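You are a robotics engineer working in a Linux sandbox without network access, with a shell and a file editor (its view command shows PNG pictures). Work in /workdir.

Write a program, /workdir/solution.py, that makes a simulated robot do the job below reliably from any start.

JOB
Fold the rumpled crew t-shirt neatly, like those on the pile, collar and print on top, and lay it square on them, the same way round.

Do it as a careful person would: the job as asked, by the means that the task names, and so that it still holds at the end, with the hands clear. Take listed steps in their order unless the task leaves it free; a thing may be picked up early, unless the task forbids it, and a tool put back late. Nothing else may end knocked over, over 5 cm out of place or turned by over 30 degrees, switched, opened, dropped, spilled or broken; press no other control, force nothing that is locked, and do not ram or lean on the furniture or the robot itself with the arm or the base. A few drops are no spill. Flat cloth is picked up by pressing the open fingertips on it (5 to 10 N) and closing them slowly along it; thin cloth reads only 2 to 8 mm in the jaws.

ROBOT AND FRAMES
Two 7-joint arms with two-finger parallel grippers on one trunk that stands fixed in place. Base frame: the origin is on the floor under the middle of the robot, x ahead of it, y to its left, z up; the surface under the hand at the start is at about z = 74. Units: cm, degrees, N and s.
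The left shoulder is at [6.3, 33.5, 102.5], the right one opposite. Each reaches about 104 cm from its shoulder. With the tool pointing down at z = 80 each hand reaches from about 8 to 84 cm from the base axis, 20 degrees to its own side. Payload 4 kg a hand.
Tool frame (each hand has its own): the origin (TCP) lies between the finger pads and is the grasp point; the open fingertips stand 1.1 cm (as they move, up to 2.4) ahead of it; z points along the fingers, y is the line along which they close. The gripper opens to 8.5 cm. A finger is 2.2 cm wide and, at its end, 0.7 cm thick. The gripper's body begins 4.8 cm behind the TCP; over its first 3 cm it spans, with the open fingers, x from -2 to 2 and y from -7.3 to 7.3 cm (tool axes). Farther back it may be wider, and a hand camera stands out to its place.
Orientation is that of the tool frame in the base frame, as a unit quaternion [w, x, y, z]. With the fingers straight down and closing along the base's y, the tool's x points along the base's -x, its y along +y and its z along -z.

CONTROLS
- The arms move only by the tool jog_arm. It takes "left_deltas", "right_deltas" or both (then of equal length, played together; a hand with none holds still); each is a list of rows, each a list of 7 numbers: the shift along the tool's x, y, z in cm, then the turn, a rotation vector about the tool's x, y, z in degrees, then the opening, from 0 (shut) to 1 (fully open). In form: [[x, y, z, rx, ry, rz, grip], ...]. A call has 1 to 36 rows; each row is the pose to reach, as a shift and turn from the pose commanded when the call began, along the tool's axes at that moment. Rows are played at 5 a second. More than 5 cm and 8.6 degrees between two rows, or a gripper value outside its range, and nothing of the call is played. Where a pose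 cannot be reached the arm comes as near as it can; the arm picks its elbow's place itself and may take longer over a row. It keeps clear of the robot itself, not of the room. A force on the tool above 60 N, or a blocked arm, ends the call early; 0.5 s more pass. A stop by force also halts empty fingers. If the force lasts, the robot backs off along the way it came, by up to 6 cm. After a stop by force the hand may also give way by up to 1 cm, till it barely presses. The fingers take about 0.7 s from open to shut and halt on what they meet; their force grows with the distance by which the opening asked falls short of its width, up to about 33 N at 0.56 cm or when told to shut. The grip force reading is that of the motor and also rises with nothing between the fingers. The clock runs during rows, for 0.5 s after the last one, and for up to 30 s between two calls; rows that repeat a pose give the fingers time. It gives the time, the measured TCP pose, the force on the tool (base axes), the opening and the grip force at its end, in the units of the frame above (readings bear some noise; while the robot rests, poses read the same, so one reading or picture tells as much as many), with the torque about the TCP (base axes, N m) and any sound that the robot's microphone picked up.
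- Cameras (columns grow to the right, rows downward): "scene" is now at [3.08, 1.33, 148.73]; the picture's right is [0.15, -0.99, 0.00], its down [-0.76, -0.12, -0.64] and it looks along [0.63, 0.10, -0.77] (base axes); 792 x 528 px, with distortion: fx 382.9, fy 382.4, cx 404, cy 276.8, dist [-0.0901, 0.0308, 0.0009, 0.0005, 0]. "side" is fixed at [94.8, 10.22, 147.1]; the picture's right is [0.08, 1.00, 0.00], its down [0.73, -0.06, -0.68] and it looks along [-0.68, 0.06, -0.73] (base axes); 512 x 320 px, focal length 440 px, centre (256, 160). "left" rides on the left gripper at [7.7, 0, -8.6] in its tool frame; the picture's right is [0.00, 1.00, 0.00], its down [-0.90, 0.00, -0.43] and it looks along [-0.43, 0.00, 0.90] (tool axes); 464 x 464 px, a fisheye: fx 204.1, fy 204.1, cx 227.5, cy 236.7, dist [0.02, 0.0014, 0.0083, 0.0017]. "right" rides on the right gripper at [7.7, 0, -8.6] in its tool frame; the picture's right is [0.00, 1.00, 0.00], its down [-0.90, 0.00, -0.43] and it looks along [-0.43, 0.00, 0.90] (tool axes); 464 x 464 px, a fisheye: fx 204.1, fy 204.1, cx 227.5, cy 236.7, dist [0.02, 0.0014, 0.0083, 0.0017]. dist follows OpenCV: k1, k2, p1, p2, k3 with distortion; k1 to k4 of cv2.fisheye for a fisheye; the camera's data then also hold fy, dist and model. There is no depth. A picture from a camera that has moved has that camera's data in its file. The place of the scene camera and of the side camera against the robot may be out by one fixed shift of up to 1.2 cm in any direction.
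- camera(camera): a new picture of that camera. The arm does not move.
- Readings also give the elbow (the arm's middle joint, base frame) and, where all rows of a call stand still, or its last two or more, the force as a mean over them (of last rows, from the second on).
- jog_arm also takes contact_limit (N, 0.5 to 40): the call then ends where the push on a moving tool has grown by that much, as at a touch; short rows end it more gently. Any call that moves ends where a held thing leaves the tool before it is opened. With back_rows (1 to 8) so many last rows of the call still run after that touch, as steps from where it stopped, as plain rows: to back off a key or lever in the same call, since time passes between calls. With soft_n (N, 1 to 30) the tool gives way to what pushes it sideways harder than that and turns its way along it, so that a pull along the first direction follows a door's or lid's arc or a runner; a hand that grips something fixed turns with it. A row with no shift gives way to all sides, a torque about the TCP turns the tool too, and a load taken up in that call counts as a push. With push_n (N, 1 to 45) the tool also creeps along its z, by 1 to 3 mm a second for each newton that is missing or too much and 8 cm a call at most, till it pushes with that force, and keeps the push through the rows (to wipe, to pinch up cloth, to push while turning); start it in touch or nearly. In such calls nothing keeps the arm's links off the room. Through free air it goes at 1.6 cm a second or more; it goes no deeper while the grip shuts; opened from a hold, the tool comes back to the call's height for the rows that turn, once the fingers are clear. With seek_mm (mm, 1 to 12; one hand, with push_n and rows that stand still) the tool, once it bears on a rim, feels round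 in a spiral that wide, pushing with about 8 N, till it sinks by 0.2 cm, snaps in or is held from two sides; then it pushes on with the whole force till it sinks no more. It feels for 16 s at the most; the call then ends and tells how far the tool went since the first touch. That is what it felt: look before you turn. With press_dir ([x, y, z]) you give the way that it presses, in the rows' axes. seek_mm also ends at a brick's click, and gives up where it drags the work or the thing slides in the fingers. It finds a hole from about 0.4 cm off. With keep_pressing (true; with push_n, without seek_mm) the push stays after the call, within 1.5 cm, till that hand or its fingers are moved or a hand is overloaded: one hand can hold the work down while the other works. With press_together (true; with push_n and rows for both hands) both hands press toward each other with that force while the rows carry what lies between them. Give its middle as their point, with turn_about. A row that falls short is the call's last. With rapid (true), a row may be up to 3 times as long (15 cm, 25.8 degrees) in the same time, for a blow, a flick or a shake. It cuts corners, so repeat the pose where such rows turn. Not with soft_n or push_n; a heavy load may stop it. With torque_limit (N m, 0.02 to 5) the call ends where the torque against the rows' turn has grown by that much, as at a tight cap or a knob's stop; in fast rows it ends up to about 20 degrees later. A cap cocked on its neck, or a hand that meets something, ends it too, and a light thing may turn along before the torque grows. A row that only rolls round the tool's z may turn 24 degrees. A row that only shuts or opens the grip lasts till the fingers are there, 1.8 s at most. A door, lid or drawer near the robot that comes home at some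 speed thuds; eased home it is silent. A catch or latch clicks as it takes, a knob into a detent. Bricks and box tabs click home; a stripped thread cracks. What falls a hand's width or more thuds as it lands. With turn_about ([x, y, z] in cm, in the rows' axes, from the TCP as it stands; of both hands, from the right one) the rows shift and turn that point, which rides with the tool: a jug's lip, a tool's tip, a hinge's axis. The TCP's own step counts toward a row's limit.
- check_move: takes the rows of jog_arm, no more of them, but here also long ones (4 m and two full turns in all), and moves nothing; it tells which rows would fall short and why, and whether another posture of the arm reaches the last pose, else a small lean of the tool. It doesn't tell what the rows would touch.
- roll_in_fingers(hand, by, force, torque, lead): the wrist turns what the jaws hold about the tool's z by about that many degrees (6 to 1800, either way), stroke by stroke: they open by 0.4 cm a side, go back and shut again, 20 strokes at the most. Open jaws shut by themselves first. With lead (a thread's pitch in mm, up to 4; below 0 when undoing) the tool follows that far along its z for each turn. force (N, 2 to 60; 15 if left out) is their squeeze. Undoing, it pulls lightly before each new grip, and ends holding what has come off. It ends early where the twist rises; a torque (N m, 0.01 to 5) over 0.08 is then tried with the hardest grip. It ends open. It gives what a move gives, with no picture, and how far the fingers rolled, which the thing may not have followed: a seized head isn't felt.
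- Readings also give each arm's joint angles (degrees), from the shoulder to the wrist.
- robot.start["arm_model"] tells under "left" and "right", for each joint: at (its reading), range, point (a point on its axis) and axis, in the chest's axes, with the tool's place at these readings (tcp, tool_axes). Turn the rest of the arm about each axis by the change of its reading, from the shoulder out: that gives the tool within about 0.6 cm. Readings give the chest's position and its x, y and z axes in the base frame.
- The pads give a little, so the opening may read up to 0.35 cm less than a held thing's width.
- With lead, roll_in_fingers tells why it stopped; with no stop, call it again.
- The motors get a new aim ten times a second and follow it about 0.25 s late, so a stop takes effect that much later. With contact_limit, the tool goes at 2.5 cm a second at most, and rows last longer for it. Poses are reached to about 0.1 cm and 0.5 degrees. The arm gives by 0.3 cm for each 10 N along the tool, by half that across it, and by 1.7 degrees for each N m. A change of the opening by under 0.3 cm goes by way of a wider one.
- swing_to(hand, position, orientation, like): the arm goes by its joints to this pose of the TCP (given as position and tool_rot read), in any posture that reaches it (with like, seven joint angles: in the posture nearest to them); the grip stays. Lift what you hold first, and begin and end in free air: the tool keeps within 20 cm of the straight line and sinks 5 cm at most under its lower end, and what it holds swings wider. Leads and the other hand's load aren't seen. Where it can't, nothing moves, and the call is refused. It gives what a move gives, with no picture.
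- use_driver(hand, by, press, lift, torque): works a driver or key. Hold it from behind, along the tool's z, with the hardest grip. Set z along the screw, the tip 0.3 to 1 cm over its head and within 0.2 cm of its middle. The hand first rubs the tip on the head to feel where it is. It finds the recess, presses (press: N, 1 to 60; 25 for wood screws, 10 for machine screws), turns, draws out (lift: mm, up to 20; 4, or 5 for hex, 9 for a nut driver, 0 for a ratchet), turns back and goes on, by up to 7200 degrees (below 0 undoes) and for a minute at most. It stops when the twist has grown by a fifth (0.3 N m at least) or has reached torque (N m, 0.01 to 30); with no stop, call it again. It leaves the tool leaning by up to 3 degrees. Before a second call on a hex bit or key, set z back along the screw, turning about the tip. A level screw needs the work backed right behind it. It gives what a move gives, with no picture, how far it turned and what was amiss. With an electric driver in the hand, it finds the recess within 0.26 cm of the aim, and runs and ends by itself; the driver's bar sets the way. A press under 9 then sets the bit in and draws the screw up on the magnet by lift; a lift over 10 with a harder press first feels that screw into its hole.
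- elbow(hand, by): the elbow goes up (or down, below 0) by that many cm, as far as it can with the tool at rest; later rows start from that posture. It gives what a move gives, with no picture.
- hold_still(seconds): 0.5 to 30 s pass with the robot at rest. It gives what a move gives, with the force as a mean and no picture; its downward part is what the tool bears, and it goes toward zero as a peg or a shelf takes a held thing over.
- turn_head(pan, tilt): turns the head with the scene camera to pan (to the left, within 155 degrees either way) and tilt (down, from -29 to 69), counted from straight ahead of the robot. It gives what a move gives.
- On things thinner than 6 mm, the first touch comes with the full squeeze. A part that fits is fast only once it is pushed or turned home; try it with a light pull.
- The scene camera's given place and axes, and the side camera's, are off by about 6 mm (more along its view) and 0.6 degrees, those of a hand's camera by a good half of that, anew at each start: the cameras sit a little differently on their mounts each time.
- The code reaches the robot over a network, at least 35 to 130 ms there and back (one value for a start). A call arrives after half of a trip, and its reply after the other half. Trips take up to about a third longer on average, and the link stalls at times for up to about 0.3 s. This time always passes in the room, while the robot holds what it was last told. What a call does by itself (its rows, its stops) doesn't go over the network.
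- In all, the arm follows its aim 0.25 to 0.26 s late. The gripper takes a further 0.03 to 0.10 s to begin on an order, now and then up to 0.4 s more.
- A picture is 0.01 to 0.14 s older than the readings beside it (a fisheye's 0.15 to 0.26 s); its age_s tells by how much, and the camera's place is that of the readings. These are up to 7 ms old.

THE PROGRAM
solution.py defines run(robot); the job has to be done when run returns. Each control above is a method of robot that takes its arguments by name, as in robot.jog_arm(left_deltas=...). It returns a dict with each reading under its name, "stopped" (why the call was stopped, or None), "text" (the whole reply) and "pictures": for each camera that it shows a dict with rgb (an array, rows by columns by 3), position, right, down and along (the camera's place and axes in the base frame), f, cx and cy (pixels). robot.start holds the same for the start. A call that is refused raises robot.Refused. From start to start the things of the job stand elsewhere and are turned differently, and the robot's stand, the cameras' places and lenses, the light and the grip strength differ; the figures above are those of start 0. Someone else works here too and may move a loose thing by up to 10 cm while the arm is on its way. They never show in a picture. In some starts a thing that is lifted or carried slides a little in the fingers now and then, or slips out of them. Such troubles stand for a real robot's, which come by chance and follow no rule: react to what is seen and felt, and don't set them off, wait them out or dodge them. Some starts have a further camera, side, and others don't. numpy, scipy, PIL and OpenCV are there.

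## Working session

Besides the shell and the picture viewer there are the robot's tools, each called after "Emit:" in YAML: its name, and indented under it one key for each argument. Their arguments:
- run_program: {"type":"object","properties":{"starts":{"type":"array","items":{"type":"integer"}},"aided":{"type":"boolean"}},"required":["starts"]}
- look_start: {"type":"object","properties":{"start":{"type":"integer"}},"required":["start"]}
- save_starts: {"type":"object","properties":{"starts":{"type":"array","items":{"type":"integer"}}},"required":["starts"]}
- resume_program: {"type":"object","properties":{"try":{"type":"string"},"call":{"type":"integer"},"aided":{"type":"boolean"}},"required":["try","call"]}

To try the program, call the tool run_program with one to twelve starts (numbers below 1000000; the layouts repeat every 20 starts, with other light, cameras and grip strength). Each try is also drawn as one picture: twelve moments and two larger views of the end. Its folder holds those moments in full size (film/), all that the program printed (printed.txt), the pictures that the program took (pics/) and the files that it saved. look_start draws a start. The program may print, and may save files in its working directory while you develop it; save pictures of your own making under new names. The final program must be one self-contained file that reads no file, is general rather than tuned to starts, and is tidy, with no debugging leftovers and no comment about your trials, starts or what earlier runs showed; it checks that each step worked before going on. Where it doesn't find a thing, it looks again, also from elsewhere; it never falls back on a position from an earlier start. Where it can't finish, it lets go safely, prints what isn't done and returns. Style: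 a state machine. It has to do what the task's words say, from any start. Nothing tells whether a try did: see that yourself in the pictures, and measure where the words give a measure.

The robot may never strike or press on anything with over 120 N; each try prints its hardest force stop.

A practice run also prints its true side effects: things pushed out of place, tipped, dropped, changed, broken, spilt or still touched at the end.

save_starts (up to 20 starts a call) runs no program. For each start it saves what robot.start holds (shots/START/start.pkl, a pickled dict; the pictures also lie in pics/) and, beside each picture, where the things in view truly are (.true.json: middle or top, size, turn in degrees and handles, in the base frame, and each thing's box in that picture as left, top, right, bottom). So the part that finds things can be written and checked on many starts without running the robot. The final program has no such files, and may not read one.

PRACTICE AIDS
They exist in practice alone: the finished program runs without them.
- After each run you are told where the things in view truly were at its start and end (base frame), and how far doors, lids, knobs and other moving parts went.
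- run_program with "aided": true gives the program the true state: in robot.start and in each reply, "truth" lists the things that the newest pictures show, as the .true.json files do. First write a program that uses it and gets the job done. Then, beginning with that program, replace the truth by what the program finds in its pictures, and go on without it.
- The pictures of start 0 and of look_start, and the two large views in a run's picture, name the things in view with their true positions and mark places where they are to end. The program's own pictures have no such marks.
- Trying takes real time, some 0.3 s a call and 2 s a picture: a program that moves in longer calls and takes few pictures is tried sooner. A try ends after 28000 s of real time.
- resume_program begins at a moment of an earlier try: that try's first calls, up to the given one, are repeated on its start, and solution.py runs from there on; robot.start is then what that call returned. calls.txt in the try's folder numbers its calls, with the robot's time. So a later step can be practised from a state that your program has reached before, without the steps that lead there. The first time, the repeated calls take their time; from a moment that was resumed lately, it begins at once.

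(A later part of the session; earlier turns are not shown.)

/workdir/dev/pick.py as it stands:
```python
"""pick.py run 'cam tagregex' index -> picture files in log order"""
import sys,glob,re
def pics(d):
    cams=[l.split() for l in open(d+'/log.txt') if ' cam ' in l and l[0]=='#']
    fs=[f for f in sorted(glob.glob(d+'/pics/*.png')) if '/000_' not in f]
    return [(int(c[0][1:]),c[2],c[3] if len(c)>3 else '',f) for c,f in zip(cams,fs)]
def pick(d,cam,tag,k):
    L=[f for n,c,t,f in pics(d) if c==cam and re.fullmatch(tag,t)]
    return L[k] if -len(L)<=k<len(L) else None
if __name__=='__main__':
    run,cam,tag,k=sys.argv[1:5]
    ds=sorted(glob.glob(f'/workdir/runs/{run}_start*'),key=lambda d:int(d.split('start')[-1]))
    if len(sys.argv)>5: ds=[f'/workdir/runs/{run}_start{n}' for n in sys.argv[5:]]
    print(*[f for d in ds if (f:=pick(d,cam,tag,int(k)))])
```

View /tmp/a.png

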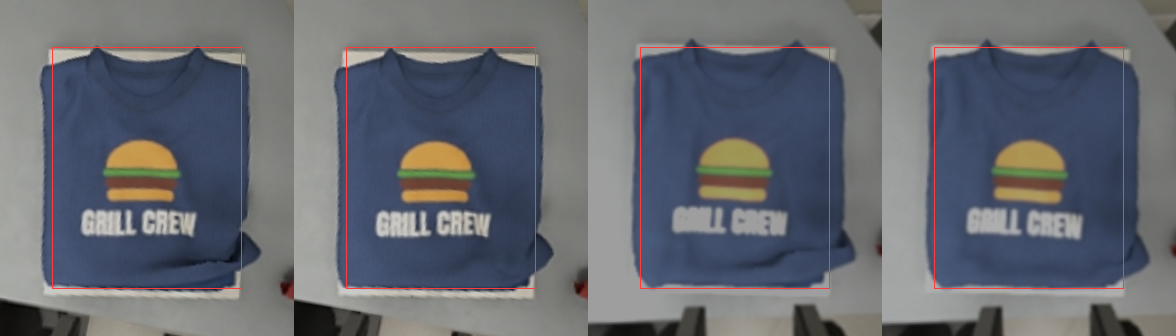

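Emit:
run_program:
  starts: [90142,91265,92388,93511,94634,95756,96877,97999,99100,100213]

```text
start 90142: the program ran to its end; ended at 173 s after 95 calls; force stops 0; side effects: none; picture: runs/024_start90142/film.png
truly, at the start (base frame, cm): blue crew t-shirt middle [59.3, 10.2, 78.4], its own corners (two of the hem, then the upper outer ends) [[68.7, 11.0, 74.4], [58.3, 8.4, 74.2], [67.4, 22.8, 75.2], [66.2, 4.3, 74.1]], the middle of its top edge [48.4, 13.4, 74.5], 12% lying open; folded crew t-shirt middle [53.5, -36.6, 77.7], turned -90.0 degrees; folded crew t-shirt middle [54.1, -36.4, 75.7], turned -93.0 degrees; shirt board middle [53.4, -36.4, 74.4], turned -92.0 degrees
truly, at the end (base frame, cm): blue crew t-shirt middle [53.6, -36.5, 79.8], its own corners (two of the hem, then the upper outer ends) [[69.3, -31.6, 78.9], [67.4, -44.8, 78.8], [60.5, -33.9, 78.8], [55.3, -38.1, 79.8]], the middle of its top edge [69.2, -35.6, 79.4], 29% lying open; folded crew t-shirt middle [53.5, -36.6, 77.7], turned -90.0 degrees; folded crew t-shirt middle [54.1, -36.4, 75.7], turned -93.0 degrees
get ready
survey
take corner
spread
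survey
fold in half
survey
fold sides onto pile
pat flat
inspect
done: the shirt is folded and lies square on the pile

start 91265: the program ran to its end; ended at 217 s after 124 calls; force stops 0; side effects: none; picture: runs/024_start91265/film.png
truly, at the start (base frame, cm): blue crew t-shirt middle [57.7, 14.7, 78.4], its own corners (two of the hem, then the upper outer ends) [[48.3, 13.9, 74.4], [58.7, 16.6, 74.2], [49.6, 2.2, 75.2], [50.8, 20.7, 74.1]], the middle of its top edge [68.6, 11.6, 74.5], 12% lying open
truly, at the end (base frame, cm): blue crew t-shirt middle [50.2, -38.1, 79.9], its own corners (two of the hem, then the upper outer ends) [[64.0, -32.1, 78.9], [63.8, -42.2, 78.9], [54.9, -33.7, 78.8], [54.9, -40.3, 79.8]], the middle of its top edge [67.4, -37.8, 78.9], 29% lying open; folded crew t-shirt middle [51.4, -38.0, 77.7], turned -89.0 degrees; folded crew t-shirt middle [52.0, -37.5, 75.7], turned -91.0 degrees
get ready
survey
take corner
spread
survey
fold in half
survey
fold sides onto pile
pat flat
inspect
stroke out pleat
pat flat
inspect
done: the shirt is folded and lies square on the pile

start 92388: the program ran to its end; ended at 187 s after 96 calls; force stops 0; side effects: none; picture: runs/024_start92388/film.png
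truly, at the start (base frame, cm): blue crew t-shirt middle [57.7, 14.7, 78.4], its own corners (two of the hem, then the upper outer ends) [[48.3, 13.9, 74.4], [58.7, 16.6, 74.2], [49.6, 2.2, 75.2], [50.8, 20.7, 74.1]], the middle of its top edge [68.6, 11.6, 74.5], 12% lying open
truly, at the end (base frame, cm): blue crew t-shirt middle [53.9, -38.0, 79.8], its own corners (two of the hem, then the upper outer ends) [[69.7, -26.4, 78.9], [63.9, -38.3, 79.1], [61.4, -34.4, 78.8], [57.6, -39.7, 79.6]], the middle of its top edge [71.9, -35.7, 79.3], 30% lying open; folded crew t-shirt middle [54.9, -37.9, 77.7], turned -85.0 degrees; folded crew t-shirt middle [55.2, -37.0, 75.7], turned -87.0 degrees
get ready
survey
take corner
spread
survey
fold in half
survey
fold sides onto pile
pat flat
inspect
done: the shirt is folded and lies square on the pile

start 93511: the program ran to its end; ended at 181 s after 95 calls; force stops 0; side effects: none; picture: runs/024_start93511/film.png
truly, at the start (base frame, cm): blue crew t-shirt middle [57.7, 14.8, 78.4], its own corners (two of the hem, then the upper outer ends) [[48.3, 13.9, 74.4], [58.7, 16.6, 74.2], [49.6, 2.2, 75.2], [50.8, 20.7, 74.1]], the middle of its top edge [68.6, 11.6, 74.5], 12% lying open
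truly, at the end (base frame, cm): blue crew t-shirt middle [52.8, -37.9, 79.8], its own corners (two of the hem, then the upper outer ends) [[67.3, -31.1, 78.8], [66.3, -42.2, 78.9], [58.7, -34.4, 78.9], [57.8, -39.8, 80.7]], the middle of its top edge [69.9, -36.4, 78.9], 29% lying open; folded crew t-shirt middle [53.2, -38.1, 77.7], turned -87.0 degrees; folded crew t-shirt middle [53.6, -37.4, 75.7], turned -89.0 degrees
get ready
survey
take corner
spread
survey
fold in half
survey
fold sides onto pile
pat flat
inspect
done: the shirt is folded and lies square on the pile

start 94634: the program ran to its end; ended at 188 s after 97 calls; force stops 0; side effects: none; picture: runs/024_start94634/film.png
truly, at the start (base frame, cm): blue crew t-shirt middle [57.7, 14.7, 78.4], its own corners (two of the hem, then the upper outer ends) [[48.3, 13.9, 74.4], [58.7, 16.6, 74.2], [49.6, 2.2, 75.2], [50.8, 20.7, 74.1]], the middle of its top edge [68.6, 11.6, 74.5], 12% lying open
truly, at the end (base frame, cm): blue crew t-shirt middle [55.2, -30.3, 79.9], its own corners (two of the hem, then the upper outer ends) [[69.6, -28.9, 79.8], [69.3, -41.3, 78.8], [60.2, -28.1, 78.8], [58.0, -33.3, 79.9]], the middle of its top edge [71.1, -34.2, 79.3], 29% lying open; folded crew t-shirt middle [55.8, -30.5, 77.7], turned -99.0 degrees
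get ready
survey
take corner
spread
survey
fold in half
survey
fold sides onto pile
pat flat
inspect
done: the shirt is folded and lies square on the pile

start 95756: the program ran to its end; ended at 182 s after 94 calls; force stops 0; side effects: none; picture: runs/024_start95756/film.png
truly, at the start (base frame, cm): blue crew t-shirt middle [57.7, 14.7, 78.4], its own corners (two of the hem, then the upper outer ends) [[48.3, 13.9, 74.4], [58.7, 16.6, 74.2], [49.6, 2.2, 75.2], [50.8, 20.7, 74.1]], the middle of its top edge [68.6, 11.6, 74.5], 12% lying open
truly, at the end (base frame, cm): blue crew t-shirt middle [50.7, -39.1, 79.8], its own corners (two of the hem, then the upper outer ends) [[64.3, -31.3, 79.3], [62.8, -42.0, 78.9], [53.2, -35.7, 78.8], [57.8, -40.5, 79.1]], the middle of its top edge [68.7, -39.3, 79.1], 29% lying open; folded crew t-shirt middle [52.4, -39.5, 77.7], turned -85.0 degrees; folded crew t-shirt middle [52.7, -38.6, 75.7], turned -88.0 degrees
get ready
survey
take corner
spread
survey
fold in half
survey
fold sides onto pile
pat flat
inspect
done: the shirt is folded and lies square on the pile

start 96877: the program ran to its end; ended at 165 s after 92 calls; force stops 0; side effects: none; picture: runs/024_start96877/film.png
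truly, at the start (base frame, cm): blue crew t-shirt middle [59.3, 10.2, 78.4], its own corners (two of the hem, then the upper outer ends) [[68.7, 11.0, 74.4], [58.3, 8.4, 74.2], [67.4, 22.8, 75.2], [66.2, 4.3, 74.1]], the middle of its top edge [48.4, 13.4, 74.5], 12% lying open; folded crew t-shirt middle [55.6, -36.0, 77.7], turned -99.0 degrees
truly, at the end (base frame, cm): blue crew t-shirt middle [55.7, -36.0, 79.8], its own corners (two of the hem, then the upper outer ends) [[71.0, -34.6, 78.9], [67.8, -45.0, 78.9], [61.6, -34.5, 78.8], [58.9, -40.2, 79.8]], the middle of its top edge [72.0, -37.9, 79.1], 29% lying open; folded crew t-shirt middle [55.6, -35.9, 77.7], turned -99.0 degrees; folded crew t-shirt middle [56.0, -35.8, 75.7], turned -101.0 degrees
get ready
survey
take corner
spread
survey
fold in half
survey
fold sides onto pile
pat flat
inspect
done: the shirt is folded and lies square on the pile

start 97999: the program ran to its end; ended at 189 s after 93 calls; force stops 0; side effects: none; picture: runs/024_start97999/film.png
truly, at the start (base frame, cm): blue crew t-shirt middle [57.7, 14.7, 78.4], its own corners (two of the hem, then the upper outer ends) [[48.3, 13.9, 74.4], [58.7, 16.6, 74.2], [49.6, 2.2, 75.2], [50.8, 20.7, 74.1]], the middle of its top edge [68.6, 11.6, 74.5], 12% lying open
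truly, at the end (base frame, cm): blue crew t-shirt middle [53.1, -37.0, 79.8], its own corners (two of the hem, then the upper outer ends) [[68.2, -35.0, 78.9], [67.9, -45.7, 78.9], [57.1, -35.6, 78.9], [56.9, -40.5, 79.2]], the middle of its top edge [68.6, -38.3, 79.5], 30% lying open; folded crew t-shirt middle [53.6, -37.4, 77.7], turned -94.0 degrees; folded crew t-shirt middle [54.0, -37.6, 75.7], turned -96.0 degrees
get ready
survey
take corner
spread
survey
fold in half
survey
fold sides onto pile
pat flat
inspect
done: the shirt is folded and lies square on the pile

start 99100: the program ran to its end; ended at 179 s after 95 calls; force stops 0; side effects: none; picture: runs/024_start99100/film.png
truly, at the start (base frame, cm): blue crew t-shirt middle [57.7, 14.7, 78.4], its own corners (two of the hem, then the upper outer ends) [[48.3, 13.9, 74.4], [58.7, 16.6, 74.2], [49.6, 2.2, 75.2], [50.8, 20.7, 74.1]], the middle of its top edge [68.6, 11.6, 74.5], 12% lying open
truly, at the end (base frame, cm): blue crew t-shirt middle [53.0, -34.6, 79.8], its own corners (two of the hem, then the upper outer ends) [[66.2, -25.7, 78.9], [67.6, -36.5, 78.9], [59.1, -31.3, 78.8], [56.4, -37.1, 80.1]], the middle of its top edge [69.4, -30.1, 78.9], 30% lying open; folded crew t-shirt middle [54.3, -33.7, 77.7], turned -79.0 degrees; folded crew t-shirt middle [54.5, -32.5, 75.7], turned -82.0 degrees
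get ready
survey
take corner
spread
survey
fold in half
survey
fold sides onto pile
pat flat
inspect
done: the shirt is folded and lies square on the pile

start 100213: the program ran to its end; ended at 185 s after 97 calls; force stops 0; side effects: none; picture: runs/024_start100213/film.png
truly, at the start (base frame, cm): blue crew t-shirt middle [57.7, 14.7, 78.4], its own corners (two of the hem, then the upper outer ends) [[48.3, 13.9, 74.4], [58.7, 16.6, 74.2], [49.6, 2.2, 75.2], [50.8, 20.7, 74.1]], the middle of its top edge [68.6, 11.6, 74.5], 12% lying open; folded crew t-shirt middle [53.9, -36.2, 77.7], turned -92.0 degrees; folded crew t-shirt middle [54.4, -36.2, 75.7], turned -95.0 degrees; shirt board middle [53.7, -36.0, 74.4], turned -93.0 degrees
truly, at the end (base frame, cm): blue crew t-shirt middle [53.6, -35.9, 79.8], its own corners (two of the hem, then the upper outer ends) [[68.0, -32.0, 79.3], [69.5, -42.5, 78.9], [56.6, -33.4, 78.8], [58.4, -38.8, 79.5]], the middle of its top edge [70.4, -37.7, 79.2], 29% lying open; folded crew t-shirt middle [53.9, -36.2, 77.7], turned -92.0 degrees; folded crew t-shirt middle [54.4, -36.2, 75.7], turned -95.0 degrees
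get ready
survey
take corner
spread
survey
fold in half
survey
fold sides onto pile
pat flat
inspect
done: the shirt is folded and lies square on the pile
```

```bash
cd /workdir/dev; python3 meas.py 024; cmp /workdir/solution.py /workdir/runs/024_start90142/solution.py && echo "same file as tried"
```

```text
90142 u [-14.4  14.5] v [-15.9  16.5] box [-14.7 -17.3] [14.9 16.8] print [ 0.2 -0.2] 50 area 940
91265 u [-13.8  14.5] v [-15.8  16.6] box [-14.5 -17. ] [16.  17.1] print [0.5 0.1] 53 area 922
92388 u [-15.   14.9] v [-17.  17.] box [-15.7 -18.2] [15.3 18.2] print [0.3 0.9] 51 area 1002
93511 u [-14.2  14.1] v [-16.3  16.4] box [-15.  -17.5] [15.4 16.8] print [-0.3 -0.4] 49 area 929
94634 u [-14.4  14.2] v [-15.5  16.5] box [-14.8 -16.8] [14.8 16.9] print [-0.1  1.2] 46 area 918
95756 u [-15.3  14.1] v [-15.6  17.2] box [-15.8 -16.7] [14.5 18.8] print [-0.9  1.3] 50 area 967
96877 u [-13.9  14.5] v [-16.1  16.6] box [-14.7 -17.4] [14.9 16.9] print [-0.  -0.1] 50 area 925
97999 u [-14.6  14.7] v [-15.8  16.5] box [-15.  -16.9] [14.9 16.9] print [-0.6  0.4] 51 area 950
99100 u [-14.   14.9] v [-15.9  16.2] box [-14.5 -17.3] [16.1 16.7] print [-0.2  0.2] 48 area 933
100213 u [-14.5  14.2] v [-16.4  16.5] box [-15.  -17.9] [14.6 17. ] print [-0.2  0.4] 52 area 933
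same file as tried
```

View /tmp/a.png

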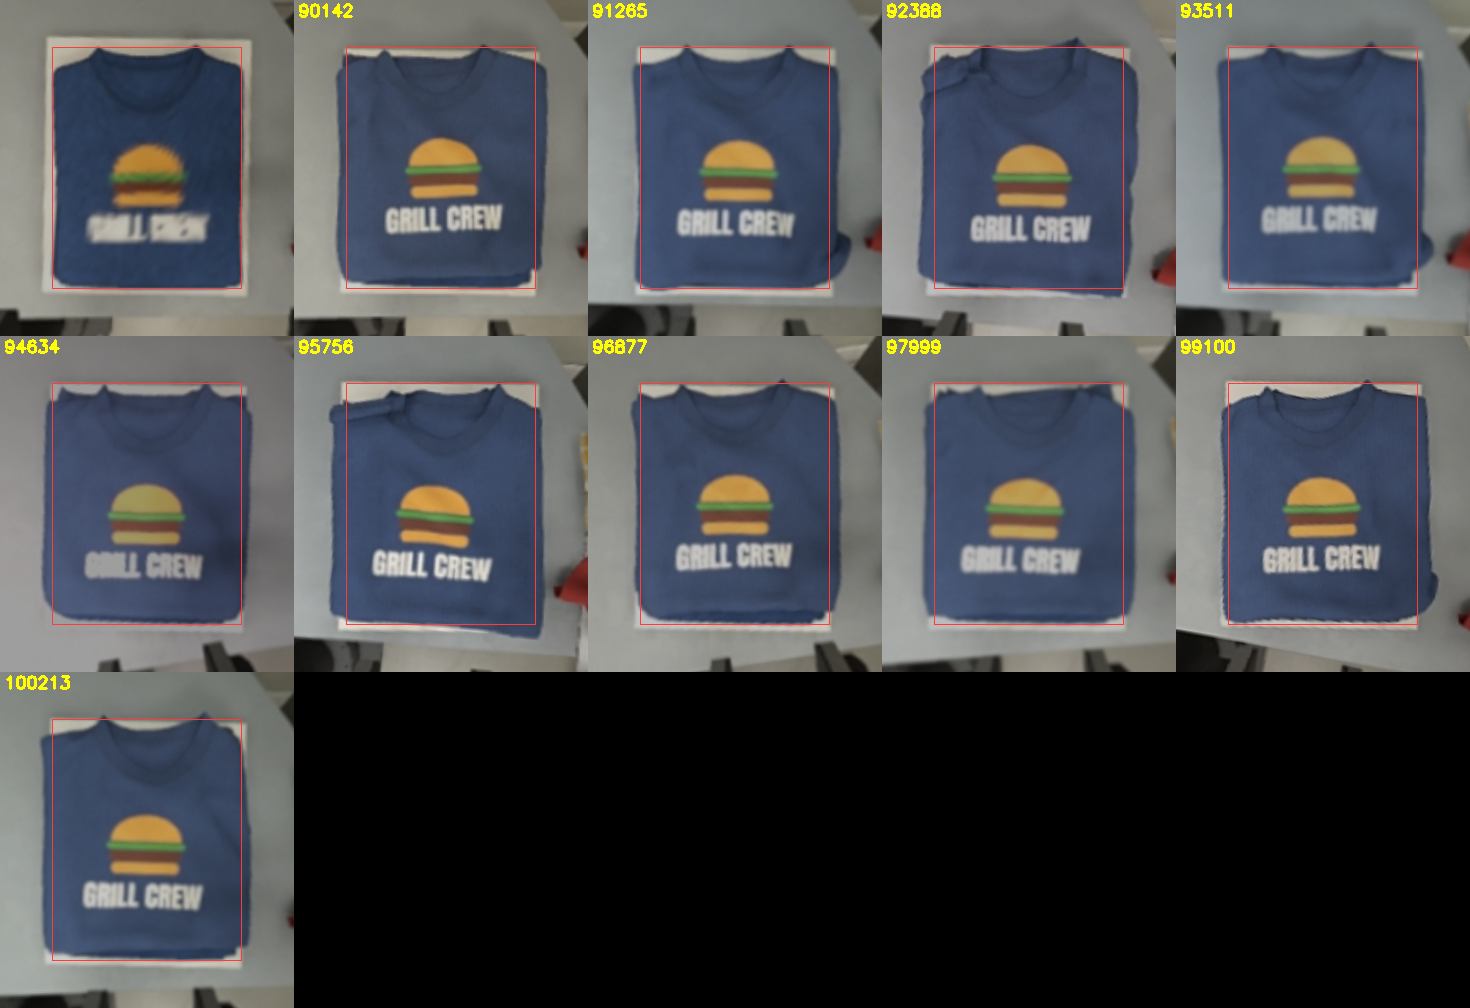

